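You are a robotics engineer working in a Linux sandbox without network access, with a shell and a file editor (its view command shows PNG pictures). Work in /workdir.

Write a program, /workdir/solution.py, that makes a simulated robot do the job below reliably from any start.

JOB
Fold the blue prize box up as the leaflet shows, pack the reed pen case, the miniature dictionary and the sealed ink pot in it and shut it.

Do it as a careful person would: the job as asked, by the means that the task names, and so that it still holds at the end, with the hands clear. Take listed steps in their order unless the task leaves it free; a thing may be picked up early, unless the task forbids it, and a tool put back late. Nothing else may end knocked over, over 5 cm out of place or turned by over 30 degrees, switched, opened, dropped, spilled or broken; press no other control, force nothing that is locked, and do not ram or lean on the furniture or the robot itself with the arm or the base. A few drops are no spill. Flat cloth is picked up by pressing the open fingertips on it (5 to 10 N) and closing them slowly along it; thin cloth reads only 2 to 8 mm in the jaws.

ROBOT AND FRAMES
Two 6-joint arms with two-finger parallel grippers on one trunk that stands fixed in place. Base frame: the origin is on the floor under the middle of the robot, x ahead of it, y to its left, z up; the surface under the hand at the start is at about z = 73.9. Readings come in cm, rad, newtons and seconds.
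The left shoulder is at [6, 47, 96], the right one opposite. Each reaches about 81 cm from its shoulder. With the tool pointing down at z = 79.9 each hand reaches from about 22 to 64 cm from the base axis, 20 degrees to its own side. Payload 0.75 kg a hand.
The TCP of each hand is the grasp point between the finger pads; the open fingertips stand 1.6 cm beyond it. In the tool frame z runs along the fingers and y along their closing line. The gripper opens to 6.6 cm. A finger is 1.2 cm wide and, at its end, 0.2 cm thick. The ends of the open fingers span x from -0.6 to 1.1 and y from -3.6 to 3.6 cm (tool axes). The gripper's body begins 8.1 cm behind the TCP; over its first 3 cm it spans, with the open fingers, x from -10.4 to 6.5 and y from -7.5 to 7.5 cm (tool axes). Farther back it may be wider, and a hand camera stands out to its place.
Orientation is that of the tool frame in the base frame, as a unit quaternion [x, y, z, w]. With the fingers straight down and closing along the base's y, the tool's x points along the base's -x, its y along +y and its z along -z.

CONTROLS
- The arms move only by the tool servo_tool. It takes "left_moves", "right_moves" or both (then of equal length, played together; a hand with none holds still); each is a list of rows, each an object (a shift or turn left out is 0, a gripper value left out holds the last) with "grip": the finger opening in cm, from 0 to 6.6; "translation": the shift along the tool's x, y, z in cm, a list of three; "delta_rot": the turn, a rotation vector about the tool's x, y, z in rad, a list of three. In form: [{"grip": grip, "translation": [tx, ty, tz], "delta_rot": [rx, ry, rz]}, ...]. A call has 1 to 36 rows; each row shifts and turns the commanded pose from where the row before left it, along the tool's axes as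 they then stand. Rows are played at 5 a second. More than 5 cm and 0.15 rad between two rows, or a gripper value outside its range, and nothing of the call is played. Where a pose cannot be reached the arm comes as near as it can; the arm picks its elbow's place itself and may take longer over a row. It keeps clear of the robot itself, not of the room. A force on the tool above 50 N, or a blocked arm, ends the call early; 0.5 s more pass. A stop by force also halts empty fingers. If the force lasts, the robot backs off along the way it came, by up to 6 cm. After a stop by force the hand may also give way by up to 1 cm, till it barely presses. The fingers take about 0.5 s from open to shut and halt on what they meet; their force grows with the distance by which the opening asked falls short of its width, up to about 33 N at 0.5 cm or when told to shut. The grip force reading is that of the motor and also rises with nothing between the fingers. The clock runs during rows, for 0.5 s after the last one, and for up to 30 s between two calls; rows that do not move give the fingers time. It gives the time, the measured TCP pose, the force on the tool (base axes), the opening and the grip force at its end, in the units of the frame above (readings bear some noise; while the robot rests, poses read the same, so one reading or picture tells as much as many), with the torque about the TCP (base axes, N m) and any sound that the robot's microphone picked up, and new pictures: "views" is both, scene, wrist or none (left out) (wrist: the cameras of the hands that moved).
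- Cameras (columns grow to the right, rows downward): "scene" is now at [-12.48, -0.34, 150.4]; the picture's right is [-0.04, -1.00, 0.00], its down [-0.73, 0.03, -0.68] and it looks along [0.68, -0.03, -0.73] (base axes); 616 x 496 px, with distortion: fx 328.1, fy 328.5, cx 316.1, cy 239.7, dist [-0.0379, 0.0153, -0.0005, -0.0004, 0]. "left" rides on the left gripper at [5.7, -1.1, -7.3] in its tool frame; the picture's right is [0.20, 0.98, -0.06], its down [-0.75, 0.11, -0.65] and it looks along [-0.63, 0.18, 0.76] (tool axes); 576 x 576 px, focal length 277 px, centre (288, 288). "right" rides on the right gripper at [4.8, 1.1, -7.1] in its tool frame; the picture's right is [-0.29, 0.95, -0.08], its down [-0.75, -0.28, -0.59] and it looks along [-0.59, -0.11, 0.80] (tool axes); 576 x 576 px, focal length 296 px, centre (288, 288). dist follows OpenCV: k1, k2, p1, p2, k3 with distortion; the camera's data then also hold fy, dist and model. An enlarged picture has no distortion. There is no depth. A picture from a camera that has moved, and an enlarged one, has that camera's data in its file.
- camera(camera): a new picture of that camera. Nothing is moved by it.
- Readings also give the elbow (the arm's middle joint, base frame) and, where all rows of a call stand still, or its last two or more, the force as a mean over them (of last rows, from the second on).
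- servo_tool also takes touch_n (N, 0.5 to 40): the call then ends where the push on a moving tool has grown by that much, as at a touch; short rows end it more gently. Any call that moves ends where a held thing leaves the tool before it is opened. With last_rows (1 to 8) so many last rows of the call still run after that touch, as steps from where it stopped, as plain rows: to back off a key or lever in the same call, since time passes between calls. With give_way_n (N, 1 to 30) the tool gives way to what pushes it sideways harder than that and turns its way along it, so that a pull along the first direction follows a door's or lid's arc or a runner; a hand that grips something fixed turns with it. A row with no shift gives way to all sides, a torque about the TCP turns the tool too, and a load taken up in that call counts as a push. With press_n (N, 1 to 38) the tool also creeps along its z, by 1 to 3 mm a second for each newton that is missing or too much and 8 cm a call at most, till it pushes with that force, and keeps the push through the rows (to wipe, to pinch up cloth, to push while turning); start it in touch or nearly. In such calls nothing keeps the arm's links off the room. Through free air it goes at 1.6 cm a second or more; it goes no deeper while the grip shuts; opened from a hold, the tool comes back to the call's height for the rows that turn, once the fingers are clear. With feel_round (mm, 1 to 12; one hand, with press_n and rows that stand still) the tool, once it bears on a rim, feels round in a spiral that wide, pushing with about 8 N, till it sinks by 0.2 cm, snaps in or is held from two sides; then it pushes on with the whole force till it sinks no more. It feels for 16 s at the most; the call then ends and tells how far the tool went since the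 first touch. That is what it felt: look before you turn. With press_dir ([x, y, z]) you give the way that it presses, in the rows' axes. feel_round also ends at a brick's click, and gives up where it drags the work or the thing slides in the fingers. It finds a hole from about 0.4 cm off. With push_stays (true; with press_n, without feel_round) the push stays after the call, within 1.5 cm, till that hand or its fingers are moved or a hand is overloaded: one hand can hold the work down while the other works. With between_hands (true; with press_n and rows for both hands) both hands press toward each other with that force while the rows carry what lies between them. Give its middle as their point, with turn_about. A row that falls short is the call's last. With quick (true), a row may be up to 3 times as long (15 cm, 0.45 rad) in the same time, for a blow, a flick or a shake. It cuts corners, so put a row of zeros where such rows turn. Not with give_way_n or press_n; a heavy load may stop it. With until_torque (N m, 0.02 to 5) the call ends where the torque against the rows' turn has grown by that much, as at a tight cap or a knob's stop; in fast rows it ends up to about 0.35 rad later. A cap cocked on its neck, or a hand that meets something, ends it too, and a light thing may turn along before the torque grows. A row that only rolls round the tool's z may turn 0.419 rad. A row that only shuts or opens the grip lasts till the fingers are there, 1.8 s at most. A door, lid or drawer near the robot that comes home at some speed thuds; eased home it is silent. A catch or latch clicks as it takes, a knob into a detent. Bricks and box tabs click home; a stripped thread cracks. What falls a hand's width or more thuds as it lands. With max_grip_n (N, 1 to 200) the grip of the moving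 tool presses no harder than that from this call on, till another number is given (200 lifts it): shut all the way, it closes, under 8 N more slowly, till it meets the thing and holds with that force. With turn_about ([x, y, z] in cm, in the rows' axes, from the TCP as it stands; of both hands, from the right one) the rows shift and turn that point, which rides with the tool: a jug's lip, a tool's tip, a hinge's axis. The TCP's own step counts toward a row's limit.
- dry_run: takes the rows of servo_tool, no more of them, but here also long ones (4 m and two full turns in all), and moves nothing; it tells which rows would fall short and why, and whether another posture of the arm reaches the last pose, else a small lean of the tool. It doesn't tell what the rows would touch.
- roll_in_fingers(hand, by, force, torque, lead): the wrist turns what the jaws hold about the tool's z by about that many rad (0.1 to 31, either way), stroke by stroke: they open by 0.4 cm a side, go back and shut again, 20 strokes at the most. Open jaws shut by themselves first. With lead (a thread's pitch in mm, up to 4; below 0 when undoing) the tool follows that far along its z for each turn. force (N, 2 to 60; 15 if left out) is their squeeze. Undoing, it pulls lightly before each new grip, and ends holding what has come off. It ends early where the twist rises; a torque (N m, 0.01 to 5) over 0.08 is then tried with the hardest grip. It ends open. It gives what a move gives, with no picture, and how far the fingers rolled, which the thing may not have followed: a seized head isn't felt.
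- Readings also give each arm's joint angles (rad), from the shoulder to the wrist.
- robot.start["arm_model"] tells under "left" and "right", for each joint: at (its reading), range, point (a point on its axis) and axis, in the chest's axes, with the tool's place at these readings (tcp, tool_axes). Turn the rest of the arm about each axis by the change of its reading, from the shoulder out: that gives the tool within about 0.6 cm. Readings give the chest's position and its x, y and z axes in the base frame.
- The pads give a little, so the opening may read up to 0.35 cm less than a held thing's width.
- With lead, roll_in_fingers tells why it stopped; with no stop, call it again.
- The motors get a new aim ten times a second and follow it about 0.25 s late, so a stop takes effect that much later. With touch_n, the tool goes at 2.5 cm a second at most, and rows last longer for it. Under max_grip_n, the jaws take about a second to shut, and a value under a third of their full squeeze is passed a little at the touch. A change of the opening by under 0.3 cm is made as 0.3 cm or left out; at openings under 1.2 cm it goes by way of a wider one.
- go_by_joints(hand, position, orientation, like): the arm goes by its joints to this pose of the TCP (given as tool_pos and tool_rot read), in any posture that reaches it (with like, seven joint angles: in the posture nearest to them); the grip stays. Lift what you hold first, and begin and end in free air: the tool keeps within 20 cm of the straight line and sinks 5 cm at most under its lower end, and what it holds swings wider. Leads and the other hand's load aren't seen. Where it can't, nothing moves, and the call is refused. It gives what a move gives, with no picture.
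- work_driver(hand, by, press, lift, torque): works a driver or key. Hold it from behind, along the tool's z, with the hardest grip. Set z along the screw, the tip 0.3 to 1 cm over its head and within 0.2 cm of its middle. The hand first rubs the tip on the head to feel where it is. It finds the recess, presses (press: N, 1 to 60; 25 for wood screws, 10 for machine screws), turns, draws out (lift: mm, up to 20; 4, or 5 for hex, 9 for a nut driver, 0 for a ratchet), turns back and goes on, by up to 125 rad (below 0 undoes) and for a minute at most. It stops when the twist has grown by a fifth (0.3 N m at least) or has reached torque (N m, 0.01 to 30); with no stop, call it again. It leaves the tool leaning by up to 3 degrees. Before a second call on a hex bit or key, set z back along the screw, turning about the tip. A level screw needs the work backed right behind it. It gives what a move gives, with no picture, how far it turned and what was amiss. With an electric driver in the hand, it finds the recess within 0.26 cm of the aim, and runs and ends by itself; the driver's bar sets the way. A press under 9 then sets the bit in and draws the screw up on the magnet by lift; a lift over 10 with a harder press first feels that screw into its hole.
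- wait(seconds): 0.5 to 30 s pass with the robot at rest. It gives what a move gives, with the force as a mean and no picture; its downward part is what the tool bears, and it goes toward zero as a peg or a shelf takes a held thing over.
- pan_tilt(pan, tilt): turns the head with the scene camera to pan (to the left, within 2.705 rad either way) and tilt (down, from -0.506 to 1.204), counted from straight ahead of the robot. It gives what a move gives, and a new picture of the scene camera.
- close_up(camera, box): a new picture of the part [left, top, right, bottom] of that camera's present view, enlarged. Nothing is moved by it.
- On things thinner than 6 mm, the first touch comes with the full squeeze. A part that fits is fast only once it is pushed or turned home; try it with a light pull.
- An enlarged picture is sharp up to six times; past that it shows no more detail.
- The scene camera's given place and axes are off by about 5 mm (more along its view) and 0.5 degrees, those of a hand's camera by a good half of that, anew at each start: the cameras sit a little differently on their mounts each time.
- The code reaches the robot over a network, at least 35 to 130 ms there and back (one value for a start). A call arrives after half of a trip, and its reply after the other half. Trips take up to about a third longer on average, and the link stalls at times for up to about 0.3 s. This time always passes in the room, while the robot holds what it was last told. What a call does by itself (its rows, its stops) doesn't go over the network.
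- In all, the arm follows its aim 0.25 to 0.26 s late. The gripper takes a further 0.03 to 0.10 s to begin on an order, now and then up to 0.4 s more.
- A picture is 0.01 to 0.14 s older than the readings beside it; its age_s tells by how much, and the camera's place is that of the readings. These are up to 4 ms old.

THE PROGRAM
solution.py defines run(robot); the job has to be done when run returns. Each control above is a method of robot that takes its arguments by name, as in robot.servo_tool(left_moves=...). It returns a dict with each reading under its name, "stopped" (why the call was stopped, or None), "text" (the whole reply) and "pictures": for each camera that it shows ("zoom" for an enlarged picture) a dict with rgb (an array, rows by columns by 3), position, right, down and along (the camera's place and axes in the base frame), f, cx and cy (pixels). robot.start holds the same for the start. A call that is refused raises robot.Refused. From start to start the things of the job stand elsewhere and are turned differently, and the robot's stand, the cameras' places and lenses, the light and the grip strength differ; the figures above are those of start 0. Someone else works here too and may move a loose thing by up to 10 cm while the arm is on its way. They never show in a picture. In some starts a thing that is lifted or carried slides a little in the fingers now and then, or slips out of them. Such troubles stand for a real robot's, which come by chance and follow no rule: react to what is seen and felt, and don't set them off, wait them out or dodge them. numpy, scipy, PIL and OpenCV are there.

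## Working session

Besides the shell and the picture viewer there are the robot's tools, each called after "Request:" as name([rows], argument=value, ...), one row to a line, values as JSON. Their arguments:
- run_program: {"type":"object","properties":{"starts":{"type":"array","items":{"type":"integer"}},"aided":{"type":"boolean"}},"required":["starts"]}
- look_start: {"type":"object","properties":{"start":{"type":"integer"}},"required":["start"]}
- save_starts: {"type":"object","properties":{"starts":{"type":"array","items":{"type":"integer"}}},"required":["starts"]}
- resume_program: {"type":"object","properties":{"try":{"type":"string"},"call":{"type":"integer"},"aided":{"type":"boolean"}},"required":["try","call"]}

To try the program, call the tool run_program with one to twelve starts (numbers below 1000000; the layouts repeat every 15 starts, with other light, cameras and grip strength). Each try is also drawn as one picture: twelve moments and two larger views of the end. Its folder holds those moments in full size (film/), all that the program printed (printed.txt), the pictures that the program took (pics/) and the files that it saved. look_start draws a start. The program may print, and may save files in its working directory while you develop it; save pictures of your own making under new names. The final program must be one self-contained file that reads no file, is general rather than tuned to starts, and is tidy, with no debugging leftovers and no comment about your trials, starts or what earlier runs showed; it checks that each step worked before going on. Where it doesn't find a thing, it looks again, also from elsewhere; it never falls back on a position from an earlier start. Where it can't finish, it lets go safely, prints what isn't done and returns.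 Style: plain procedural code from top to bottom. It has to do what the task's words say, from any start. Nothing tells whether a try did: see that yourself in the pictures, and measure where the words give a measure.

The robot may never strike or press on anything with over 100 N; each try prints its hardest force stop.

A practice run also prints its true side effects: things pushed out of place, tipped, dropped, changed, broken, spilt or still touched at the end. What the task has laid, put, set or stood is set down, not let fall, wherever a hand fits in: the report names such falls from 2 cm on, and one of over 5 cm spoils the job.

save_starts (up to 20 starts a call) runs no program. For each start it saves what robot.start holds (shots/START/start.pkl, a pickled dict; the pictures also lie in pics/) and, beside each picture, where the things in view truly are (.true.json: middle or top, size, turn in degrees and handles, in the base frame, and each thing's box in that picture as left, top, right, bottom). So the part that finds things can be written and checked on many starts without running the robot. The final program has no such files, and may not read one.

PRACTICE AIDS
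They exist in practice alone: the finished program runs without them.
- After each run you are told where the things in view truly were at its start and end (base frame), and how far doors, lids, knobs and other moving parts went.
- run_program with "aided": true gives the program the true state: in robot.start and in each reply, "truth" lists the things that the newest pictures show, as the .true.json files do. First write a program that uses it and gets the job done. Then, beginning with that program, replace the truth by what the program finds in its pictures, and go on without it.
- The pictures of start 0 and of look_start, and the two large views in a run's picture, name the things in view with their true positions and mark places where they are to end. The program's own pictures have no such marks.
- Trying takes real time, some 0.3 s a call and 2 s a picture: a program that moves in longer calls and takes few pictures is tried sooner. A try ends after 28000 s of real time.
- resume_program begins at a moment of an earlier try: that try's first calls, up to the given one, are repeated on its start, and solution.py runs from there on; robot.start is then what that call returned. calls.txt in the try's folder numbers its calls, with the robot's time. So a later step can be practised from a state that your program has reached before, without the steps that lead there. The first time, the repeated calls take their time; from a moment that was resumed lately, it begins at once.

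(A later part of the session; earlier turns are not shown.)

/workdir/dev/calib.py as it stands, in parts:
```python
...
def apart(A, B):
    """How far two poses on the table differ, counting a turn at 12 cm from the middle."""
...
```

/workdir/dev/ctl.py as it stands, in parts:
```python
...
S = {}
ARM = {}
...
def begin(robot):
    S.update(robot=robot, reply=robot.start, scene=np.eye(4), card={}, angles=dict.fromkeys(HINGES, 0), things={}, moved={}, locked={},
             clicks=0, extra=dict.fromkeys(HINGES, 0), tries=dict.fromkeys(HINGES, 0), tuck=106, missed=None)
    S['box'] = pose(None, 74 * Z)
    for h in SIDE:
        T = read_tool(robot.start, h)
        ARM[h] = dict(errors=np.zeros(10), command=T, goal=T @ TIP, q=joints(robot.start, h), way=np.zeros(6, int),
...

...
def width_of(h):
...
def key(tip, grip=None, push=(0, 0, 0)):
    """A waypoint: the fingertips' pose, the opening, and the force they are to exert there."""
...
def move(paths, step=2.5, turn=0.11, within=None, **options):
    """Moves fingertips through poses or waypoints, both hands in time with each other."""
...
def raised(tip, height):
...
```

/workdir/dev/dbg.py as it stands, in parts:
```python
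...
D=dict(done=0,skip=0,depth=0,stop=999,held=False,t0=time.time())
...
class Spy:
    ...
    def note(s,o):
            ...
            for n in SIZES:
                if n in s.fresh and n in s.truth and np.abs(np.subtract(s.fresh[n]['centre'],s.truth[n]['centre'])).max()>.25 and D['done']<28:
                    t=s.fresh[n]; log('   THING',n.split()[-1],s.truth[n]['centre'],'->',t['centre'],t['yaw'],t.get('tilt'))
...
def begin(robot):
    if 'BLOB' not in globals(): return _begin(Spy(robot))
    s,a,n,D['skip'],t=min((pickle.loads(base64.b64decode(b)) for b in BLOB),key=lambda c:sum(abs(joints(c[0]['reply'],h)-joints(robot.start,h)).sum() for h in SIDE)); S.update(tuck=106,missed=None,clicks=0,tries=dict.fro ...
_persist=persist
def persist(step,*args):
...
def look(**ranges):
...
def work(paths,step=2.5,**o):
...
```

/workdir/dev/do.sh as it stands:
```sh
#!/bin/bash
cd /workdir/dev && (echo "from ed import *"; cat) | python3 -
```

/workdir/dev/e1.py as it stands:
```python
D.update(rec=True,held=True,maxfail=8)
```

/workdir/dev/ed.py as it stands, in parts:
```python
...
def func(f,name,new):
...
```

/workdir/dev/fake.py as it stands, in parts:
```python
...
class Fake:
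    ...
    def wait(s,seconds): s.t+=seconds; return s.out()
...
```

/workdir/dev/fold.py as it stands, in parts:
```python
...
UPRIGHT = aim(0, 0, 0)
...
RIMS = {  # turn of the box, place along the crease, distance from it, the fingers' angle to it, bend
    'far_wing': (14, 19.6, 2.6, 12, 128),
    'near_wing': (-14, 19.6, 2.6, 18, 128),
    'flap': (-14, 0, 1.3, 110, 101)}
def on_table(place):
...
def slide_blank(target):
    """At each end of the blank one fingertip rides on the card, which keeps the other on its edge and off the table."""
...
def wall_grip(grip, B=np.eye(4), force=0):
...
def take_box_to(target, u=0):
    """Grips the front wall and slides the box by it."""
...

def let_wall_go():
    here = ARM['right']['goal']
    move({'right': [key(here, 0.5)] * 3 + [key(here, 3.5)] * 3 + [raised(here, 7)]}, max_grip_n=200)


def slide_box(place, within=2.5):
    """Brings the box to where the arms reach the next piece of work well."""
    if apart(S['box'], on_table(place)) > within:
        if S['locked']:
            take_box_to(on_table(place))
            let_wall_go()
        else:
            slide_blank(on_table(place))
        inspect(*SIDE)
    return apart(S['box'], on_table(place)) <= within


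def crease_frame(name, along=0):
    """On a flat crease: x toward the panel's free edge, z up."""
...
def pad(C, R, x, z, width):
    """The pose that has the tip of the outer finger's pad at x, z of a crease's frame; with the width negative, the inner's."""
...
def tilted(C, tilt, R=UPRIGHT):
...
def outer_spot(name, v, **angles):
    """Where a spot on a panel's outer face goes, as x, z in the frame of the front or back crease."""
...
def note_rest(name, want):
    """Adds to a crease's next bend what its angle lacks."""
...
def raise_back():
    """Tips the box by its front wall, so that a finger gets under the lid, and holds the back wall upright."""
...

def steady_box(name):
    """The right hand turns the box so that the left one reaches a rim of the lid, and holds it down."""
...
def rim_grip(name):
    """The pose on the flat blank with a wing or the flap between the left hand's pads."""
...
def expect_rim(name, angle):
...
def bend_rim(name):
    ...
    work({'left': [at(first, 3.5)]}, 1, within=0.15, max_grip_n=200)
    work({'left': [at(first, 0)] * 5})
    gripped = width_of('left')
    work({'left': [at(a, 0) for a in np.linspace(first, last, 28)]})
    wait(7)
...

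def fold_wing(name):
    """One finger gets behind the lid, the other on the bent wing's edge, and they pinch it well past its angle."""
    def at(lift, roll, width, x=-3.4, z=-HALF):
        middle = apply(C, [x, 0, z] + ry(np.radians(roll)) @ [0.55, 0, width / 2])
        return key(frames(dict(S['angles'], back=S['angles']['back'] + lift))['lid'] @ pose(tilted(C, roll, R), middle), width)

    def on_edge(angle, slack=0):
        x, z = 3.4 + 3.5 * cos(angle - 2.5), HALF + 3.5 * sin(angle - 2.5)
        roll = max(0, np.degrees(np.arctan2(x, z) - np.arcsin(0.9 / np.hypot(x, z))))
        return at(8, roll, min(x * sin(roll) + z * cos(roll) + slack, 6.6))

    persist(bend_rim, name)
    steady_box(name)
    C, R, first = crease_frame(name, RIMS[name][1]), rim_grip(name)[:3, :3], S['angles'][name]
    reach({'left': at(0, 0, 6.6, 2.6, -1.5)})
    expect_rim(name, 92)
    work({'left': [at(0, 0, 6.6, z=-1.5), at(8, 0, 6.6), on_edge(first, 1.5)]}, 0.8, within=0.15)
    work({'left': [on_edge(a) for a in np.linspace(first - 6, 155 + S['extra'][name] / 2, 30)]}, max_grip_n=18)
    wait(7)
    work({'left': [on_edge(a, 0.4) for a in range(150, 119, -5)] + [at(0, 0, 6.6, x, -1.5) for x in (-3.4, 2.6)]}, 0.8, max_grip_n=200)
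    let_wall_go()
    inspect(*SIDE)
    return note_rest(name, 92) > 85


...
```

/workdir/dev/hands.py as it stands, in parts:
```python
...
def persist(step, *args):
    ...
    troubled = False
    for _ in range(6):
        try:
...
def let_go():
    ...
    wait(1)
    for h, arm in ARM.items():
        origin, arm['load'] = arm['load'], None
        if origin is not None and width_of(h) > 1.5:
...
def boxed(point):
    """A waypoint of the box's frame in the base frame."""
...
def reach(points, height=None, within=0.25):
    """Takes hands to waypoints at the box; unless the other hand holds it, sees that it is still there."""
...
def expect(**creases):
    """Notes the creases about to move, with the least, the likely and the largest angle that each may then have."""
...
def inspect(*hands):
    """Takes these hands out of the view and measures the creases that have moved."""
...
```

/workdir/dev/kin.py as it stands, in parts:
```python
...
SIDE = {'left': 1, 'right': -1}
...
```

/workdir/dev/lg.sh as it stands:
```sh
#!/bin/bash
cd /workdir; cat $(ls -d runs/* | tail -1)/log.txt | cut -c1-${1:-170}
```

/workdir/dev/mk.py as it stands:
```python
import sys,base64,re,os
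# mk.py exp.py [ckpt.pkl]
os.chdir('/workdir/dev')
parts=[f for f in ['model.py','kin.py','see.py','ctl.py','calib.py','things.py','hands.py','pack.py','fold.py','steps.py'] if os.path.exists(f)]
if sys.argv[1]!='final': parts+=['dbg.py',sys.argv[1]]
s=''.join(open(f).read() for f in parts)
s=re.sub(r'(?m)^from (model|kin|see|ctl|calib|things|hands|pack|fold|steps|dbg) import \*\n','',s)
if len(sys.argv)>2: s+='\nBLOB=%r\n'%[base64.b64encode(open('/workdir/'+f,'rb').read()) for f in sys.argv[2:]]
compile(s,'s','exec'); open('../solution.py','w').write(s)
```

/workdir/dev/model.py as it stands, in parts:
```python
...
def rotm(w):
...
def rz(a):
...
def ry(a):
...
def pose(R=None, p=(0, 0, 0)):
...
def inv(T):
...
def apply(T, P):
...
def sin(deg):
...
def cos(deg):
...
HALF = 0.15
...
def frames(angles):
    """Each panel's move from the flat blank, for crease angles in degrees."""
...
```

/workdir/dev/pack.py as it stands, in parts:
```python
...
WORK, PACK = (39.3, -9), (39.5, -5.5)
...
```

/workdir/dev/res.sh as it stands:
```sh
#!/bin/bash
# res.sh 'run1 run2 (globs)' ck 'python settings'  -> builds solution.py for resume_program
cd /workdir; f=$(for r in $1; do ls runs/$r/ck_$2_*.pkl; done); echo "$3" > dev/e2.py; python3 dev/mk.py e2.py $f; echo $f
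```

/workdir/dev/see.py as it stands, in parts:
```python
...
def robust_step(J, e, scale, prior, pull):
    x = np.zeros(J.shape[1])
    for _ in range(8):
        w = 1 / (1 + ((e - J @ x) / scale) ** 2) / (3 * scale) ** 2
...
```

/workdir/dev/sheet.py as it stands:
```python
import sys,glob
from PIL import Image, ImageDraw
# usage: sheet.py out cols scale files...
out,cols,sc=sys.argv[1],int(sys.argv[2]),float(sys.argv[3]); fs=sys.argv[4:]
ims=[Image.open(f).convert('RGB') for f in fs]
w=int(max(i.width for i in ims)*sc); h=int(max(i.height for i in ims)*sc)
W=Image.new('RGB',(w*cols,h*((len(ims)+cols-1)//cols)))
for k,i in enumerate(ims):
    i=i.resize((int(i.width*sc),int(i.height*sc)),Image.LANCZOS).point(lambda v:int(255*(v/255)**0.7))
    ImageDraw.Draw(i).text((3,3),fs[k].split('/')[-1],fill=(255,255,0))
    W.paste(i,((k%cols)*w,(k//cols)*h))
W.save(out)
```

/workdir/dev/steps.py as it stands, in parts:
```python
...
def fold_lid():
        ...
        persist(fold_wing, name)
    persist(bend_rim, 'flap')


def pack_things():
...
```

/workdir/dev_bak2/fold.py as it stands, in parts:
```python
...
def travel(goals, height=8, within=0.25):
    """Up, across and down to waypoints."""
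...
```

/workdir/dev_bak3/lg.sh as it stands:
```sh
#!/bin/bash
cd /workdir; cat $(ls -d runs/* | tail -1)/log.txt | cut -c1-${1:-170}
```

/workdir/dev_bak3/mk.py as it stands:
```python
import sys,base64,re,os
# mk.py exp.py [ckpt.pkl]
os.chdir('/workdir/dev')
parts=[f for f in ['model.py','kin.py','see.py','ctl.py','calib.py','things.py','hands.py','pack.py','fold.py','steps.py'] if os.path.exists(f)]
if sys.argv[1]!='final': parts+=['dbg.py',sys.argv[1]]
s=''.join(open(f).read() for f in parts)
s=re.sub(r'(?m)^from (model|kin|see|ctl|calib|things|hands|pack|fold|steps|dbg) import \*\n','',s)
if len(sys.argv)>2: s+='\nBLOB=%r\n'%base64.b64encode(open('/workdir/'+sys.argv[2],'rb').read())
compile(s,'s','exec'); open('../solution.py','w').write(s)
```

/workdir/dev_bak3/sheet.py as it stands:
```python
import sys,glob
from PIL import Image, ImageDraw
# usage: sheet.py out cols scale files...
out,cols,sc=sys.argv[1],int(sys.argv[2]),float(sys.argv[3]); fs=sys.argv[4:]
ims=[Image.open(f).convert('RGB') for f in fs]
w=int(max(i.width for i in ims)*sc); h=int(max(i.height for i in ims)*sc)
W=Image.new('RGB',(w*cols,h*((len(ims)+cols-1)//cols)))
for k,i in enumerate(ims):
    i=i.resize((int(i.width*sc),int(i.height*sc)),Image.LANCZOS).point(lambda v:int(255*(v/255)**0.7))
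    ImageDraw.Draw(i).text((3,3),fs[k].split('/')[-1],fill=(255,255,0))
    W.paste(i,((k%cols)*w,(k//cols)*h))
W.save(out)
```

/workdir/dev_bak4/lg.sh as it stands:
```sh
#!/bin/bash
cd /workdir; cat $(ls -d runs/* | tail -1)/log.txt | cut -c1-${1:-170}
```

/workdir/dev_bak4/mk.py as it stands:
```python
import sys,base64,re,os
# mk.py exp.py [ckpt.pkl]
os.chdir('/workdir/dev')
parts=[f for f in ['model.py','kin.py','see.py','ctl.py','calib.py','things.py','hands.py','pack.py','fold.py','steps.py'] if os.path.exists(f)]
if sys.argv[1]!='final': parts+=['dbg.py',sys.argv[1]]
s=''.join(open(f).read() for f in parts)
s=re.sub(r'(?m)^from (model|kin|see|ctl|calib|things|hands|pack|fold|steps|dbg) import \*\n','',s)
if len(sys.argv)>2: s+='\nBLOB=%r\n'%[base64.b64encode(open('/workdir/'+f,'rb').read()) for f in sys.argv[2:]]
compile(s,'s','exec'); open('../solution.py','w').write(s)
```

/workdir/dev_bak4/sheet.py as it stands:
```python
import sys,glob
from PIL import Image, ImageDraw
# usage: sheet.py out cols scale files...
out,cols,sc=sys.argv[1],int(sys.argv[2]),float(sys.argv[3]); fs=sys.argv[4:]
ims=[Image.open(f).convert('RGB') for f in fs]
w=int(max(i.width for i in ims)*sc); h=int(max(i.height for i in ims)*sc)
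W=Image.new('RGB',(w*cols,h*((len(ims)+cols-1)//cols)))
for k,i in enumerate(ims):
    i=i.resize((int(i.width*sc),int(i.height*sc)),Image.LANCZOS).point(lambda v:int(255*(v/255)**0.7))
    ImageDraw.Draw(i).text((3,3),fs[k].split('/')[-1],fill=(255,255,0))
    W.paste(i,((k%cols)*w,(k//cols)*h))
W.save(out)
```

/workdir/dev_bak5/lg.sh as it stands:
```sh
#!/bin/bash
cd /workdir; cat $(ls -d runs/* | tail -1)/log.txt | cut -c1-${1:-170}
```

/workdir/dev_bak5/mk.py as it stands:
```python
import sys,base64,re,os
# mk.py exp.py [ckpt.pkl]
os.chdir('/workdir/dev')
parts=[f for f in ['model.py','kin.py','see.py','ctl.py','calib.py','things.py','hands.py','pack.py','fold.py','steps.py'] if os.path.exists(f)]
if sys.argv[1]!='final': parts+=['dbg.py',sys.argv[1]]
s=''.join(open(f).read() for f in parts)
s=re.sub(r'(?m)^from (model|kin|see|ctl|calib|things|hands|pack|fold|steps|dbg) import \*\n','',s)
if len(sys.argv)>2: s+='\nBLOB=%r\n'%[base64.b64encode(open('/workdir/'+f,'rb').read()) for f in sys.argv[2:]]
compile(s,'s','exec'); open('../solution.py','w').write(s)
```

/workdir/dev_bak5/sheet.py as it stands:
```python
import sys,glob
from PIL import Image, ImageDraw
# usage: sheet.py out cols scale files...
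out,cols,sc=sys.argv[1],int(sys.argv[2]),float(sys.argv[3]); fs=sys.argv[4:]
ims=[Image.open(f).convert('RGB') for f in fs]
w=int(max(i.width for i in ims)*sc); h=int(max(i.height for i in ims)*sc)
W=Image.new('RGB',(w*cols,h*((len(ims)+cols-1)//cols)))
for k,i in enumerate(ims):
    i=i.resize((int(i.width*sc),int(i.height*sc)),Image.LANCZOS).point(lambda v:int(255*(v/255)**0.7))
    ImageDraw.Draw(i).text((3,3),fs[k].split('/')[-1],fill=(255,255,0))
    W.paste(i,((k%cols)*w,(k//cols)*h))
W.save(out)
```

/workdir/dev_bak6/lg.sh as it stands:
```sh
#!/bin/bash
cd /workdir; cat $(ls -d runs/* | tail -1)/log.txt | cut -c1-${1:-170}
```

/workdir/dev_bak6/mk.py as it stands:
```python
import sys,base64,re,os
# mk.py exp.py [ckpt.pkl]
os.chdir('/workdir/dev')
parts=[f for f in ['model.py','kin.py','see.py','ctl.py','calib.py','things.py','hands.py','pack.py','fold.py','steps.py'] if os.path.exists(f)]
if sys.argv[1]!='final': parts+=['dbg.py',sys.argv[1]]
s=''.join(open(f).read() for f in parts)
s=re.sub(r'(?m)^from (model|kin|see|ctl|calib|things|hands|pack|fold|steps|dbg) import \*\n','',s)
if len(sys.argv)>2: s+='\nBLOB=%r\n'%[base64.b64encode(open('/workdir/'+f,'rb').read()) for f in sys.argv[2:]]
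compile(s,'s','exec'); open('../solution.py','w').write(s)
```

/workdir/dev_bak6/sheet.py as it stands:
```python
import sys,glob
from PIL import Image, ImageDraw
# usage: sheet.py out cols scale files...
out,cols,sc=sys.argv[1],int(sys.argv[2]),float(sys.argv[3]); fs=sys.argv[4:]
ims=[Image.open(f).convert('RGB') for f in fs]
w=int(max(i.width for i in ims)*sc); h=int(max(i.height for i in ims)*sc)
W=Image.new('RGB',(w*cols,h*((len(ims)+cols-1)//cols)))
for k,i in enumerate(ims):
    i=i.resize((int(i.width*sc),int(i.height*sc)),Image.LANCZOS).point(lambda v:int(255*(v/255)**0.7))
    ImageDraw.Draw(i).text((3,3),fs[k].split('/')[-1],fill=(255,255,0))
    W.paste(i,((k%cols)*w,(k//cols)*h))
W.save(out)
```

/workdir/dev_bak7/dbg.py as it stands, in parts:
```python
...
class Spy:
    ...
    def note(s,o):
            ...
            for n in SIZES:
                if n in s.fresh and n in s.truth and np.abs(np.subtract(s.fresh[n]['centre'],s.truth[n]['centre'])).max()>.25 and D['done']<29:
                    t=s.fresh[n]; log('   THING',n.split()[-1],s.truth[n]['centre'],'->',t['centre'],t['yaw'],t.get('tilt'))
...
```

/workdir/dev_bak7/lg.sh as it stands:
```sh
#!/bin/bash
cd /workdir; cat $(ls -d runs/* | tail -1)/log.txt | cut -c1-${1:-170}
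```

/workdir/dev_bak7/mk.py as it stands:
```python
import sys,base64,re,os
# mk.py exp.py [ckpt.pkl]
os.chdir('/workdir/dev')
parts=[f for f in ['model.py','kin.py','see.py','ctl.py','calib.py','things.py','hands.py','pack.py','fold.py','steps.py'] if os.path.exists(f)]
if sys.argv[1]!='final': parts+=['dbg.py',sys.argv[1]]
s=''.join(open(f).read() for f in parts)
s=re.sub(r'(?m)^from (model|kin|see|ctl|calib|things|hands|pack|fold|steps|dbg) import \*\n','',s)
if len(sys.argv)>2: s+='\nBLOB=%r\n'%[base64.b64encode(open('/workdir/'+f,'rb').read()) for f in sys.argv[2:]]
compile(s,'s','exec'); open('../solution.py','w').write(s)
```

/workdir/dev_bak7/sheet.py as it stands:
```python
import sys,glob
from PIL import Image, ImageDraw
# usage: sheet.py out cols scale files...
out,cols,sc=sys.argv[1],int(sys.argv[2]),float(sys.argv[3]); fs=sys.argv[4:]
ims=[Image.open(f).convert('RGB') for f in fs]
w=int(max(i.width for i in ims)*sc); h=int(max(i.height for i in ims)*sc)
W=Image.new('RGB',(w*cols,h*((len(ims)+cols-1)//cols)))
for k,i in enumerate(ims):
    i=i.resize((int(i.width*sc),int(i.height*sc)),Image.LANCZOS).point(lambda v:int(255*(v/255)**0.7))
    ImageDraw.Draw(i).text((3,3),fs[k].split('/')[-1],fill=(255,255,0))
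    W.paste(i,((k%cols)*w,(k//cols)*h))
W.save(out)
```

```bash
cd /workdir && dev/do.sh <<'E'
func('fold.py','raise_back','''def raise_back():
    """Tips the box by its front wall, so that a finger gets far under the lid, and holds the back wall upright."""
    def at(tilt, x, z):
        return key(pad(C, tilted(C, tilt), x, z, 6.6), 6.6)

    C, edge = crease_frame('back'), pose(None, (0, -6.8, -HALF))
    inspect(*SIDE)
    take_box_to(on_table(PACK))
    work({'right': [wall_grip(0.5, edge @ pose(rotm(0.35 * X)) @ inv(edge))]}, 0.8, turn=0.03)
    travel({'left': boxed(at(70, 22, 9.5))}, 15)
    expect(back=(0, 46, 80), lid=(0, 0, 50))
    work({'left': [at(70, 10.6, 6)]}, 0.8)
    work({'right': [wall_grip(0.5, force=5)]}, turn=0.03)
    way = [at(80 - 0.5 * a, *outer_spot('lid', 18.9, back=a, lid=4 + 0.07 * a)) for a in np.linspace(27, 90, 12)]
    work({'left': way}, 1)
    wait(7)
    work({'left': way[:1:-1]})
    let_wall_go()
    work({'left': [way[2][0] @ pose(None, -10 * Z)]})
    return inspect(*SIDE)['back'] > 30
''')
E
python3 dev/mk.py e0.py && python3 dev/fake.py 6 && grep -v click /tmp/fake/log.txt | grep -B1 CHECK
dev/res.sh "098_start74 098_start77" 18 "D.update(rec=True,held=True,maxfail=2,steps=6)"
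```

```text
The box is folded, packed and shut.
time 769.0000000000003 calls 233
== 11 fold_wall near #35 t92 real 0
   CHECK 40 {'hands': -0.2}
--
== 19 raise_back  #105 t335 real 1
   CHECK 113 {'hands': -0.6}
runs/098_start74/ck_18_348.pkl runs/098_start77/ck_18_290.pkl
```

Request:
resume_program(try="098_start77", call=290, aided=true)

```text
start 77: the program ran to its end; ended at 841 s after 122 calls; force stops 0; side effects: none; picture: runs/107_start77/film.png
truly, at the start (base frame, cm): blue prize box middle [44.9, -3.7, 73.3], turned -10.0 degrees; reed pen case middle [47.9, 38.5, 74.3], turned 14.0 degrees; blue prize box inside top [44.9, -3.5, 73.5], turned -10.0 degrees; miniature dictionary middle [58.4, -27.9, 74.6], turned -91.0 degrees; sealed ink pot middle [38.2, -31.2, 74.9], turned -74.0 degrees; blue prize box inner wall middle [42.5, -17.2, 73.3], turned to 0.0 degrees (shut 90.0, open 0.0); blue prize box wall top middle [42.9, -14.8, 73.3], turned to -0.0 degrees (shut 90.0, open 0.0); blue prize box left lid wing middle [38.2, 15.2, 73.3], turned to 0.0 degrees (shut 90.0, open 0.0); blue prize box front wall middle [43.3, -12.4, 73.3], turned to -0.0 degrees (shut 90.0, open 0.0); blue prize box left back ear middle [35.7, 6.8, 73.3], turned to 0.0 degrees (shut 90.0, open 0.0); blue prize box left front ear middle [32.7, -10.7, 73.3], turned to -0.0 degrees (shut 90.0, open 0.0); blue prize box lid middle [47.8, 13.2, 73.3], turned to -0.0 degrees (shut 90.0, open 0.0); blue prize box left side middle [34.2, -1.8, 73.3], turned to 0.0 degrees (shut 90.0, open 0.0); blue prize box back wall middle [46.4, 5.0, 73.3], turned to -0.0 degrees (shut 90.0, open 0.0); blue prize box right front ear middle [53.9, -14.4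, 73.3], turned to -0.0 degrees (shut 90.0, open 0.0); blue prize box lid flap middle [49.2, 20.9, 73.3], turned to 0.0 degrees (shut 90.0, open 0.0)
truly, at the end (base frame, cm): blue prize box middle [39.8, -1.7, 73.3], turned -15.0 degrees; reed pen case middle [47.9, 38.5, 74.3], turned 14.0 degrees; blue prize box inside top [39.8, -1.5, 73.5], turned -15.0 degrees; sealed ink pot middle [42.6, -37.1, 74.9], turned -89.0 degrees; blue prize box lid flap middle [44.6, 16.8, 85.7], turned to 58.8 degrees (shut 90.0, open 0.0); blue prize box lid middle [43.5, 12.5, 80.1], turned to -0.2 degrees (shut 90.0, open 0.0); blue prize box left lid wing middle [35.2, 13.8, 81.5], turned to 85.6 degrees (shut 90.0, open 0.0); blue prize box wall top middle [38.2, -7.8, 77.7], turned to 82.2 degrees (shut 90.0, open 0.0); blue prize box front wall middle [38.1, -8.1, 75.5], turned to 89.4 degrees (shut 90.0, open 0.0); blue prize box left front ear middle [32.4, -6.3, 75.5], turned to 89.5 degrees (shut 90.0, open 0.0); blue prize box inner wall middle [38.3, -7.5, 75.6], turned to 96.7 degrees (shut 90.0, open 0.0); blue prize box right lid wing middle [51.3, 9.6, 81.5], turned to 88.0 degrees (shut 90.0, open 0.0); blue prize box back wall middle [41.9, 6.4, 74.8], turned to 40.3 degrees (shut 90.0, open 0.0); blue prize box left side middle [31.4, 0.5, 75.5], turned to 89.3 degrees (shut 90.0, open 0.0); blue prize box left back ear middle [35.4, 6.2, 75.5], turned to 86.7 degrees (shut 90.0, open 0.0); blue prize box right back ear middle [47.5, 3.0, 75.5], turned to 86.3 degrees (shut 90.0, open 0.0)
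truly, parts that move: blue prize box inner wall turns from 90 (shut) to 0 (open) degrees: 0 at the start, 0 to 97.7 on the way, 96.7 at the end; blue prize box wall top turns from 90 (shut) to 0 (open) degrees: -0 at the start, -0 to 89.2 on the way, 82.2 at the end; blue prize box left lid wing turns from 90 (shut) to 0 (open) degrees: 0 at the start, -0.1 to 154 on the way, 85.6 at the end; blue prize box front wall turns from 90 (shut) to 0 (open) degrees: -0 at the start, -0 to 90.6 on the way, 89.4 at the end; blue prize box left back ear turns from 90 (shut) to 0 (open) degrees: 0 at the start, 0 to 87 on the way, 86.7 at the end; blue prize box left front ear turns from 90 (shut) to 0 (open) degrees: -0 at the start, -0 to 90 on the way, 89.5 at the end; blue prize box lid turns from 90 (shut) to 0 (open) degrees: -0 at the start, -1.8 to 9.2 on the way, -0.2 at the end; blue prize box left side turns from 90 (shut) to 0 (open) degrees: 0 at the start, 0 to 89.3 on the way, 89.3 at the end
```

```bash
cd /workdir && dev/lg.sh
```

```text
== 19 raise_back  #290 t549 real 0
   look #291 d0.1 s0.91 (39.7 -6.8 0.0) far=89 far_be=86 far_fe=90 front=89 inner=90 near=89 near_be=87 near_fe=90 top=89  
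   look #293 d0.0 s0.92 (39.7 -6.8 0.1)   
   look #295 d0.0 s0.94 (39.7 -6.8 0.1)   
   CHECK 302 {'hands': -0.6}
   held #304 back=88 inner=92 lid=8 [39.5, -5.3] -1.0 4
   look #309 d0.2 s0.89 (39.5 -5.3 -0.3) back=44 lid=1 top=86  
== 20 bend_rim far_wing #309 t596 real 49
   look #310 d0.0 s0.89 (39.5 -5.3 -0.3)   
   look #312 d0.0 s0.90 (39.5 -5.3 -0.3)   
   look #314 d0.0 s0.92 (39.5 -5.3 -0.3)   
   look #317 d0.2 s0.89 (39.7 -1.9 14.0) back=43 inner=94  
   held #324 far_wing=127 flap=-7 [39.6, -1.9] 14.0 
   look #328 d0.2 s0.85 (39.6 -1.8 14.4) back=41 far_wing=74 flap=-1  
== 21 fold_wing far_wing #328 t644 real 101
   look #329 d0.0 s0.85 (39.6 -1.8 14.4)   
   look #331 d0.0 s0.80 (39.6 -1.8 14.4)   
   look #333 d0.0 s0.84 (39.6 -1.8 14.4)   
   look #336 d0.2 s0.80 (39.5 -1.9 14.1)   
   [341 674s] stopped in row 30 (left hand): the held thing left the tool; the commanded pose is now the measured one
   held #344 back=48 far_wing=157 [39.5, -1.9] 13.0 
   look #348 d0.3 s0.84 (39.3 -1.9 13.4) back=43 far_wing=88 top=84  
== 22 bend_rim near_wing #348 t694 real 154
   look #349 d0.0 s0.82 (39.3 -2.0 13.4)   
   look #351 d0.0 s0.79 (39.3 -2.0 13.5)   
   look #355 d0.0 s0.85 (39.3 -1.9 13.5)   
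   look #358 d0.1 s0.84 (39.6 -2.1 -14.2) inner=96  
   held #365 back=37 flap=-9 lid=6 near_wing=128 [39.6, -2.2] -15.0 
   look #369 d0.4 s0.86 (39.8 -1.8 -14.1) back=41 flap=-1 lid=-1 near_wing=75  
== 23 fold_wing near_wing #369 t742 real 207
   look #370 d0.0 s0.84 (39.8 -1.9 -14.1)   
   look #372 d0.0 s0.85 (39.8 -1.9 -14.1)   
   look #377 d0.0 s0.92 (39.8 -1.8 -14.2)   
   look #380 d0.3 s0.91 (39.5 -1.7 -13.1)   
   held #386 back=47 near_wing=154 [39.4, -1.7] -13.0 
   look #390 d0.1 s0.82 (39.5 -1.8 -13.0) back=44 near_wing=86 top=83  
== 24 bend_rim flap #390 t791 real 262
   look #391 d0.0 s0.82 (39.5 -1.8 -13.0)   
   look #393 d0.0 s0.82 (39.5 -1.8 -13.0)   
   look #397 d0.0 s0.83 (39.5 -1.8 -13.0)   
   look #400 d0.1 s0.84 (39.5 -2.0 -14.4)   
   held #408 back=40 flap=101 lid=3 [39.4, -2.0] -15.0 
   look #412 d0.5 s0.81 (39.9 -1.6 -14.4) flap=59 lid=-0  
```

```bash
cd /workdir && dev/do.sh <<'E'
func('fold.py','wall_grip','')
func('fold.py','take_box_to','''def take_box_to(target, u):
    """The right hand grips the front wall at u, unless it holds it already, and slides the box by it."""
    if not S['gripped']:
        on_wall = pose(UPRIGHT, (u, -6.32, 2.8))
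        reach({'right': key(on_wall, 3.5)})
        work({'right': [key(on_wall, 0.5)] * 5}, max_grip_n=20)
    here = ARM['right']['goal']
    move({'right': [here] * 2 + [target @ inv(S['box']) @ here] * 2}, 0.8, turn=0.04)
    S.update(box=target, gripped=True)
''')
func('fold.py','let_wall_go','''def let_wall_go():
    here, S['gripped'] = ARM['right']['goal'], False
    move({'right': [here] * 3 + [key(here, 3.5)] * 3 + [raised(here, 7)]}, max_grip_n=200)
''')
func('fold.py','slide_box','''def slide_box(place, within=2.5):
    """Brings the box to where the arms reach the next piece of work well."""
    if S['gripped'] or apart(S['box'], on_table(place)) > within:
        if S['locked']:
            take_box_to(on_table(place), 0)
            let_wall_go()
        else:
            slide_blank(on_table(place))
        inspect(*SIDE)
    return apart(S['box'], on_table(place)) <= within
''')
func('fold.py','on_table','''def on_table(place, turn=0):
    return pose(rz(np.radians(turn)), (*place, S['box'][2, 3]))
''')
func('fold.py','steady_box','')
func('fold.py','raise_back','''def press_wall(tip):
    move({'right': [tip] + [key(tip, push=-force * Z) for force in (4, 8, 12)]}, turn=0.03)


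def raise_back():
    """Tips the box by its front wall, so that a finger gets far under the lid, and holds the back wall upright."""
    def at(tilt, x, z):
        return pad(C, tilted(C, tilt), x, z, 6.6)

    take_box_to(on_table(PACK), 4)
    C, edge, upright = crease_frame('back'), S['box'] @ pose(None, (0, -6.8, -HALF)), ARM['right']['goal']
    move({'right': [edge @ pose(rotm(0.35 * X)) @ inv(edge) @ upright]}, 0.8, turn=0.03)
    travel({'left': boxed(key(at(70, 22, 9.5), 6.6))}, 15)
    expect(back=(0, 46, 80), lid=(0, 0, 50))
    work({'left': [at(70, 10.6, 6)]}, 0.8)
    press_wall(upright)
    way = [at(80 - 0.5 * a, *outer_spot('lid', 18.9, back=a, lid=4 + 0.07 * a)) for a in np.linspace(27, 90, 12)]
    work({'left': way}, 1)
    wait(7)
    work({'left': way[:1:-1] + [way[2] @ pose(None, -10 * Z)]})
    return inspect('left')['back'] > 30


def steady_box(name):
    """The right hand turns the box so that the left one reaches a rim of the lid, and holds it down."""
    take_box_to(on_table((PACK[0], -2), RIMS[name][0]), 4)
    press_wall(ARM['right']['goal'])
    look()
''')
sub('fold.py',"""    gripped = width_of('left')
""","")
sub('fold.py',"""    work({'left': [at(first, 0)] * 5})
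    work({'left': [at(a, 0) for a in np.linspace(first, last, 28)]})""","""    work({'left': [at(first, 0)] * 5 + [at(a, 0) for a in np.linspace(first, last, 28)]})""")
sub('fold.py',"""    let_wall_go()
    inspect(*SIDE)
    return S['angles'][name] > 0.48 * RIMS[name][4]""","""    return inspect('left')[name] > 0.48 * RIMS[name][4]""")
sub('fold.py',"""    let_wall_go()
    inspect(*SIDE)
    return note_rest(name, 92) > 85""","""    inspect('left')
    return note_rest(name, 92) > 85""")
sub('fold.py',"155 + S['extra'][name] / 2, 30)","160 + S['extra'][name] / 2, 30)")
sub('fold.py',"range(150, 119, -5)","range(150, 99, -5)")
sub('hands.py',"""    wait(1)
    for h, arm in ARM.items():""","""    wait(1)
    S['gripped'] = False
    for h, arm in ARM.items():""")
sub('ctl.py',"tuck=106, missed=None)","tuck=106, missed=None, gripped=False)")
sub('dbg.py',"S.update(tuck=106,","S.update(gripped=False,tuck=106,")
sub('dbg.py',"D['done']<28","D['done']<29")
sub('steps.py',"""    persist(bend_rim, 'flap')
""","""    persist(bend_rim, 'flap')
    persist(slide_box, PACK)
""")
E
python3 dev/mk.py e0.py && python3 dev/fake.py 6 && grep -v click /tmp/fake/log.txt | grep -B1 CHECK
for r in runs/098_*; do grep -oE "top=[0-9]+" $r/log.txt | tail -3 | tr '\n' ' '; echo; done
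dev/res.sh "098_start74 098_start77" 18 "D.update(rec=True,held=True,maxfail=3)"
```

```text
The box is folded, packed and shut.
time 713.6 calls 212
== 11 fold_wall near #35 t92 real 0
   CHECK 40 {'hands': -0.2}
--
== 19 raise_back  #105 t335 real 1
   CHECK 114 {'hands': -0.5}
top=20 top=88 top=87 
top=25 top=89 top=87 
top=89 top=87 top=86 
top=84 top=82 top=80 
top=16 top=89 top=86 
top=86 top=84 top=82 
top=94 top=90 top=88 
top=23 top=88 top=86 
top=85 top=82 top=80 
top=24 top=92 top=89 
runs/098_start74/ck_18_348.pkl runs/098_start77/ck_18_290.pkl
```

Request:
resume_program(try="098_start77", call=290, aided=true)

```text
start 77: the program ran to its end; ended at 1022 s after 204 calls; force stops 0; side effects: none; picture: runs/108_start77/film.png
truly, at the start (base frame, cm): blue prize box middle [44.9, -3.7, 73.3], turned -10.0 degrees; reed pen case middle [47.9, 38.5, 74.3], turned 14.0 degrees; blue prize box inside top [44.9, -3.5, 73.5], turned -10.0 degrees; miniature dictionary middle [58.4, -27.9, 74.6], turned -91.0 degrees; sealed ink pot middle [38.2, -31.2, 74.9], turned -74.0 degrees; blue prize box inner wall middle [42.5, -17.2, 73.3], turned to 0.0 degrees (shut 90.0, open 0.0); blue prize box wall top middle [42.9, -14.8, 73.3], turned to -0.0 degrees (shut 90.0, open 0.0); blue prize box left lid wing middle [38.2, 15.2, 73.3], turned to 0.0 degrees (shut 90.0, open 0.0); blue prize box front wall middle [43.3, -12.4, 73.3], turned to -0.0 degrees (shut 90.0, open 0.0); blue prize box left back ear middle [35.7, 6.8, 73.3], turned to 0.0 degrees (shut 90.0, open 0.0); blue prize box left front ear middle [32.7, -10.7, 73.3], turned to -0.0 degrees (shut 90.0, open 0.0); blue prize box lid middle [47.8, 13.2, 73.3], turned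 to -0.0 degrees (shut 90.0, open 0.0); blue prize box left side middle [34.2, -1.8, 73.3], turned to 0.0 degrees (shut 90.0, open 0.0); blue prize box back wall middle [46.4, 5.0, 73.3], turned to -0.0 degrees (shut 90.0, open 0.0); blue prize box right front ear middle [53.9, -14.4, 73.3], turned to -0.0 degrees (shut 90.0, open 0.0); blue prize box lid flap middle [49.2, 20.9, 73.3], turned to 0.0 degrees (shut 90.0, open 0.0)
truly, at the end (base frame, cm): blue prize box middle [39.2, -5.9, 73.3], turned 1.0 degrees; reed pen case middle [39.0, -1.5, 74.6], turned 1.0 degrees; blue prize box inside top [39.2, -5.7, 73.5], turned 1.0 degrees; blue prize box wall top middle [39.3, -12.3, 77.7], turned to 88.1 degrees (shut 90.0, open 0.0); blue prize box front wall middle [39.3, -12.6, 75.5], turned to 89.3 degrees (shut 90.0, open 0.0); blue prize box inner wall middle [39.3, -11.9, 75.6], turned to 90.9 degrees (shut 90.0, open 0.0); blue prize box lid flap middle [39.3, -11.4, 75.3], turned to 84.1 degrees (shut 90.0, open 0.0); blue prize box left side middle [30.5, -6.1, 75.5], turned to 89.6 degrees (shut 90.0, open 0.0); blue prize box left lid wing middle [30.9, -5.6, 75.7], turned to 88.8 degrees (shut 90.0, open 0.0)
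truly, parts that move: blue prize box inner wall turns from 90 (shut) to 0 (open) degrees: 0 at the start, 0 to 91.7 on the way, 90.9 at the end; blue prize box wall top turns from 90 (shut) to 0 (open) degrees: -0 at the start, -0 to 89.5 on the way, 88.1 at the end; blue prize box left lid wing turns from 90 (shut) to 0 (open) degrees: 0 at the start, 0 to 158.6 on the way, 88.8 at the end; blue prize box front wall turns from 90 (shut) to 0 (open) degrees: -0 at the start, -0 to 90.6 on the way, 89.3 at the end; blue prize box left back ear turns from 90 (shut) to 0 (open) degrees: 0 at the start, 0 to 90.8 on the way, 90.8 at the end; blue prize box left front ear turns from 90 (shut) to 0 (open) degrees: -0 at the start, -0 to 90 on the way, 89.5 at the end; blue prize box lid turns from 90 (shut) to 0 (open) degrees: -0 at the start, -2 to 95.4 on the way, 95.4 at the end; blue prize box left side turns from 90 (shut) to 0 (open) degrees: 0 at the start, 0 to 89.6 on the way, 89.6 at the end
failed fold_wing far_wing 334
The box is folded, packed and shut.
```

```bash
cd /workdir && dev/lg.sh
```

```text
== 19 raise_back  #290 t549 real 0
   look #292 d0.0 s0.92 (39.7 -6.8 0.1) far=89 far_be=86 far_fe=90 front=89 inner=90 near=89 near_be=87 near_fe=90 top=89  
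   look #294 d0.0 s0.91 (39.7 -6.8 0.1)   
   CHECK 302 {'hands': -0.5}
   held #304 back=88 far_be=89 lid=8 [39.4, -5.3] -1.0 4
   look #307 d0.2 s0.85 (39.4 -5.4 -0.6) back=44 far_be=87 lid=1  
== 20 bend_rim far_wing #307 t595 real 50
   look #310 d0.2 s0.87 (39.6 -2.1 14.7)   
   held #316 far_wing=127 flap=-7 lid=-2 [39.6, -2.1] 14.0 
   look #319 d0.0 s0.87 (39.6 -2.1 14.7) flap=-1 lid=0  EST far_wing 74/127?
== 21 fold_wing far_wing #319 t632 real 95
   look #322 d0.2 s0.88 (39.6 -1.9 13.4) back=42  
   held #331 back=48 far_wing=139 lid=2 [39.6, -2.0] 13.0 
   look #334 d0.0 s0.86 (39.6 -1.9 13.4) back=44 lid=1  EST far_wing 81/139?
   FAILED fold_wing far_wing
== 21 fold_wing far_wing #334 t674 real 145
   look #337 d0.3 s0.89 (39.3 -2.1 15.0)   
   [344 696s] stopped in row 22 (left hand): the held thing left the tool; the commanded pose is now the measured one
   [345 699s] stopped in row 8 (left hand): the held thing left the tool; the commanded pose is now the measured one
   held #348 back=52 far_wing=166 [39.3, -2.1] 15.0 
   look #351 d0.0 s0.88 (39.4 -2.1 15.0) back=44  EST far_wing 95/166?
== 22 bend_rim near_wing #351 t718 real 196
   look #354 d0.2 s0.84 (39.3 -1.9 -14.3)   
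   held #362 back=37 flap=-8 lid=6 near_wing=128 [39.3, -2.0] -15.0 
   look #365 d0.1 s0.87 (39.4 -2.0 -14.6) back=44 flap=-1 lid=-1  EST near_wing 75/128?
== 23 fold_wing near_wing #365 t755 real 243
   look #368 d0.2 s0.87 (39.4 -1.9 -13.3)   
   held #374 back=49 near_wing=159 [39.4, -1.9] -13.0 
   look #377 d0.0 s0.86 (39.4 -1.9 -13.1) back=44  EST lid -2/1 near_wing 89/159?
== 24 bend_rim flap #377 t794 real 292
   look #380 d0.2 s0.85 (39.6 -2.1 -14.7) near_wing=89  
   held #387 back=41 far_wing=96 flap=101 lid=2 [39.6, -2.2] -15.0 
   look #390 d0.0 s0.85 (39.6 -2.1 -14.7) back=44 flap=59 lid=1  
== 25 slide_box  #390 t830 real 336
   look #394 d0.4 s0.88 (39.6 -5.2 0.8) back=42  
== 26 pack case #394 t840 real 344
   see #396 scene case [10] [47.8 38.7] [ 8.8 43.8 -0.2] [13.7  2.6  2.1] err [0.1 0.2] 0
   look #397 d0.0 s0.90 (39.6 -5.2 0.9)   
   see #399 left case [6] [47.6 38.7] [ 8.6 43.8 -0.2] [13.7  2.8  2.1] err [-0.   0.2] 0
   THING case [47.9, 38.5, 74.3] -> [39.3, -1.2, 90.1] 0.0 1
   look #409 d0.0 s0.88 (39.6 -5.2 0.8)   
   THING case [39.3, -1.2, 90.1] -> [39.4, -0.9, 74.6] 0.0 0
   see #416 scene case [6] [40.1 -0.9] [0.5 4.3 0.1] [12.5  2.8  2.2] err [0.7 0. ] 0
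   look #417 d0.0 s0.89 (39.7 -5.2 0.9)   
== 27 pack dictionary #417 t883 real 375
   see #418 scene dictionary [16] [ 52.3 -36.2] [ 12.2 -31.2  -0.1] [8.3 5.4 2.5] err [ 0.1 -0.2] 0
   look #419 d0.0 s0.88 (39.7 -5.2 0.9)   
   see #421 right dictionary [9] [ 52.  -36.3] [ 11.8 -31.3  -0.1] [8.4 5.5 2.6] err [-0.2 -0.2] 0
   THING dictionary [52.0, -36.1, 74.6] -> [36.9, -6.3, 80.4] -91.0 0
   look #433 d0.1 s0.94 (39.6 -5.1 0.9)   
   THING dictionary [36.9, -6.3, 80.4] -> [36.6, -6.5, 74.9] -90.0 0
   see #438 scene dictionary [5] [36.9 -6.7] [-2.7 -1.5  0.2] [8.1 5.5 2.6] err [ 0.3 -0.1] 1
   look #439 d0.2 s0.80 (39.7 -5.3 1.5)   
== 28 pack pot #439 t918 real 401
   see #440 scene pot [64] [ 42.5 -36.8] [  2.  -31.5  -0.1] [3.8 3.6 2.4] err [-0.3  0.3] -1
   look #441 d0.0 s0.83 (39.7 -5.3 1.5)   
   see #444 right pot [75] [ 42.1 -36.9] [  1.6 -31.6  -0.1] [3.8 4.  2.2] err [-0.7  0.3] -1
   THING pot [42.6, -37.1, 74.9] -> [44.7, -6.5, 80.5] -90.0 1
   look #454 d0.0 s0.83 (39.6 -5.3 1.5)   
   THING pot [44.7, -6.5, 80.5] -> [44.9, -6.8, 75.2] -89.0 0
   see #462 scene pot [1, 30] [45.2 -6.8] [ 5.5 -1.6  0.2] [3.6 3.6 2. ] err [ 0.3 -0. ] 0
   look #463 d0.0 s0.83 (39.7 -5.3 1.5)   
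== 29 shut_lid  #463 t953 real 428
   look #464 d0.0 s0.82 (39.7 -5.3 1.5)   
   look #466 d0.0 s0.83 (39.7 -5.3 1.5)   
   look #469 d0.0 s0.83 (39.7 -5.3 1.5)   
   look #475 d0.3 s0.80 (39.4 -5.4 1.7) back=91 far_be=90 lid=68 near_be=90  
   insist right goal [ 0.   -4.04  7.32] at [-0.22 -4.    7.26] push [ 0.  -1.1  0.3] F [3.9, 1.7, -3.2] w 3.78 0.8
   insist left goal [0.   4.54 5.14] at [0.12 4.62 4.3 ] push [ 0.1 -2.   0. ] F [4.3, -2.5, -5.6] w 6.3 0.8
   held #487 back=88 flap=85 lid=94 [39.2, -5.8] 1.0 
   held #493  [39.2, -5.9] 1.0 
   look #494 d0.6 s0.87 (39.3 -5.9 1.5)   EST far_wing 90/96? near_wing 86/89
```

```bash
cd /workdir && sed -n '326,331p' runs/108_start77/calls.txt | cut -c1-400; python3 - <<'E'
import pickle,glob
print(glob.glob('runs/108_start77/pics/33*'))
E
```

```text
326 647.4 s servo_tool
327 648.3 s servo_tool
328 649.0 s servo_tool
329 656.3 s servo_tool
330 663.8 s wait
331 663.8 s close_up
['runs/108_start77/pics/337_zoom.png', 'runs/108_start77/pics/335_zoom.json', 'runs/108_start77/pics/339_zoom.json', 'runs/108_start77/pics/335_zoom.png', 'runs/108_start77/pics/337_zoom.json', 'runs/108_start77/pics/339_zoom.png']
```

```bash
cd /workdir && ls runs/108_start77/pics | grep png | head -30 | tr '\n' ' '; cat > dev/e7.py <<'E'
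D.update(rec=True,held=True,maxfail=1,steps=1,chunk={21:4,23:4})
E
python3 dev/mk.py e7.py runs/108_start77/ck_20_*.pkl; ls runs/108_start77/ck_2*
```

```text
335_zoom.png 337_zoom.png 339_zoom.png 350_zoom.png 353_zoom.png 356_zoom.png 363_zoom.png 366_zoom.png 369_zoom.png 379_zoom.png 382_zoom.png 385_zoom.png 397_zoom.png 400_zoom.png 404_zoom.png 412_zoom.png 415_zoom.png 418_zoom.png 425_zoom.png 428_zoom.png 431_zoom.png 439_zoom.png 442_zoom.png 446_zoom.png 448_zoom.png 449_zoom.png 452_left.png 462_zoom.png 469_zoom.png 470_zoom.png runs/108_start77/ck_20_319.pkl
runs/108_start77/ck_21_351.pkl
runs/108_start77/ck_22_365.pkl
runs/108_start77/ck_23_377.pkl
runs/108_start77/ck_24_390.pkl
runs/108_start77/ck_25_394.pkl
runs/108_start77/ck_26_417.pkl
runs/108_start77/ck_27_439.pkl
runs/108_start77/ck_28_463.pkl
runs/108_start77/ck_29_494.pkl
```

```bash
cd /workdir/runs/108_start77/pics && python3 /workdir/dev/sheet.py /tmp/a.png 2 1 379_zoom.png 397_zoom.png 363_zoom.png 425_zoom.png
```

```text
(no output)
```

View /tmp/a.png

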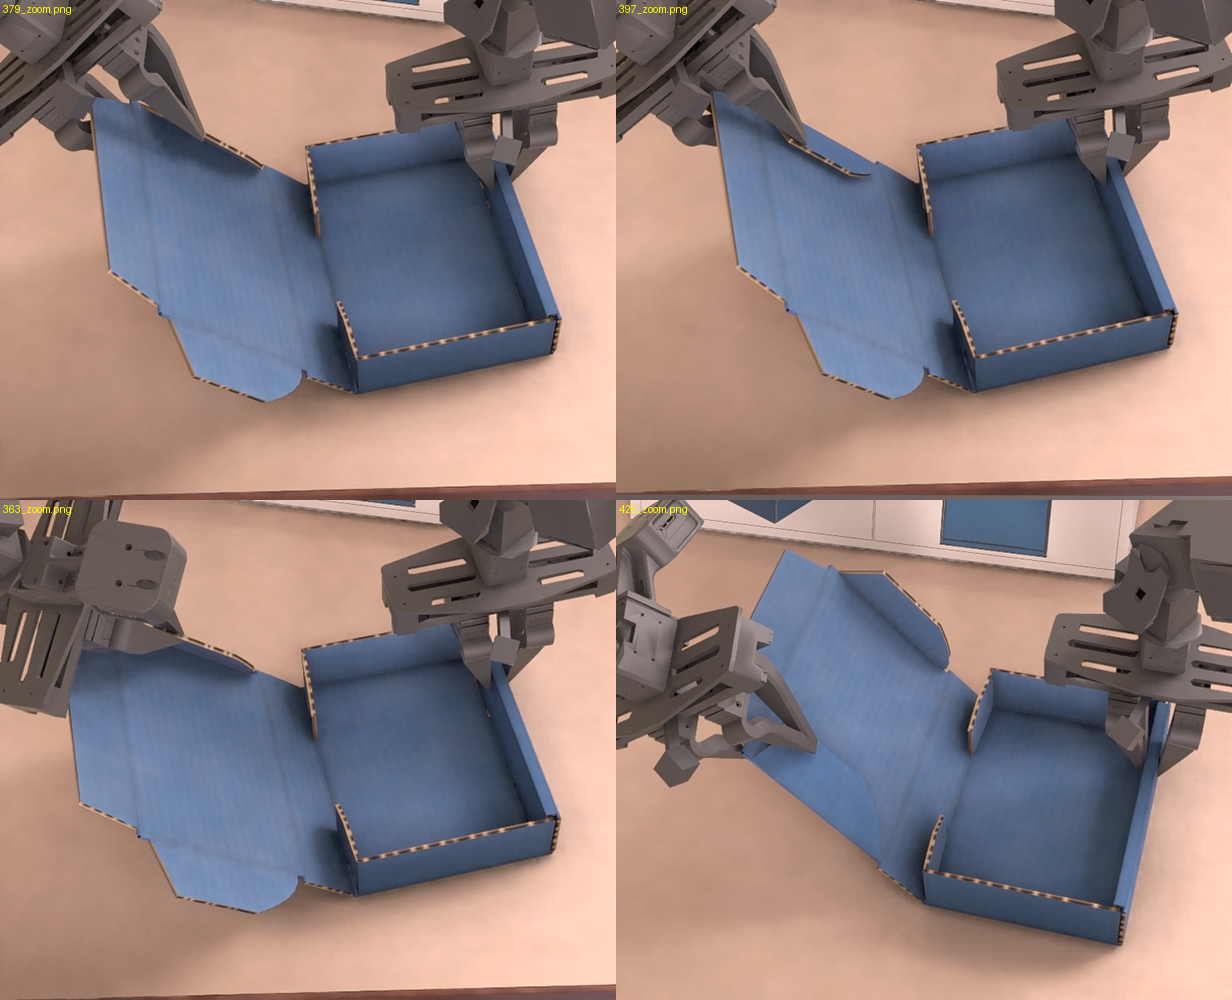

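```bash
cd /workdir && dev/do.sh <<'E'
func('fold.py','fold_wing','''def fold_wing(name):
    """One finger gets behind the lid, the other on the bent wing's edge, and they roll it between them well past its angle."""
    def at(lift, x, z, roll=0, width=6.6):
        middle = apply(C, [x, 0, z] + ry(np.radians(roll)) @ [0.55, 0, width / 2])
        return key(frames(dict(S['angles'], back=S['angles']['back'] + lift))['lid'] @ pose(tilted(C, roll, R), middle), width)

    def on_edge(angle, slack=0):
        behind = np.interp(angle, [70, 105], [-3.3, -4.3])
        x, z = 3.5 * cos(angle - 2.5) - behind, 3.5 * sin(angle - 2.5) + HALF
        roll = max(0, np.degrees(np.arctan2(x, z) - np.arcsin(0.9 / np.hypot(x, z))))
        return at(8, behind, -HALF, roll, min(x * sin(roll) + z * cos(roll) + slack, 6.6))

    persist(bend_rim, name)
    steady_box(name)
    C, R, first = crease_frame(name, RIMS[name][1]), rim_grip(name)[:3, :3], S['angles'][name]
    reach({'left': at(0, 2.6, -1.5)})
    expect_rim(name, 92)
    work({'left': [at(0, -3.3, -1.5), at(8, -3.3, -HALF), on_edge(first, 1.5)]}, 0.8, within=0.15)
    work({'left': [on_edge(a) for a in np.linspace(first - 6, 160 + S['extra'][name] / 2, 30)]}, max_grip_n=18)
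    wait(7)
    work({'left': [on_edge(a, 0.4) for a in range(150, 99, -5)] + [at(0, x, -1.5) for x in (-4.3, 2.6)]}, 0.8, max_grip_n=200)
    inspect('left')
    return note_rest(name, 92) > 85
''')
sub('hands.py',"for _ in range(6):","for _ in range(8):")
E
python3 dev/mk.py e0.py && python3 dev/fake.py 6 && grep -v click /tmp/fake/log.txt | grep -B1 CHECK; sed -i 's/maxfail=8/maxfail=10/' dev/e1.py; python3 dev/mk.py e1.py
```

```text
The box is folded, packed and shut.
time 714.4 calls 212
== 11 fold_wall near #35 t92 real 0
   CHECK 40 {'hands': -0.2}
--
== 19 raise_back  #105 t335 real 1
   CHECK 114 {'hands': -0.5}
```

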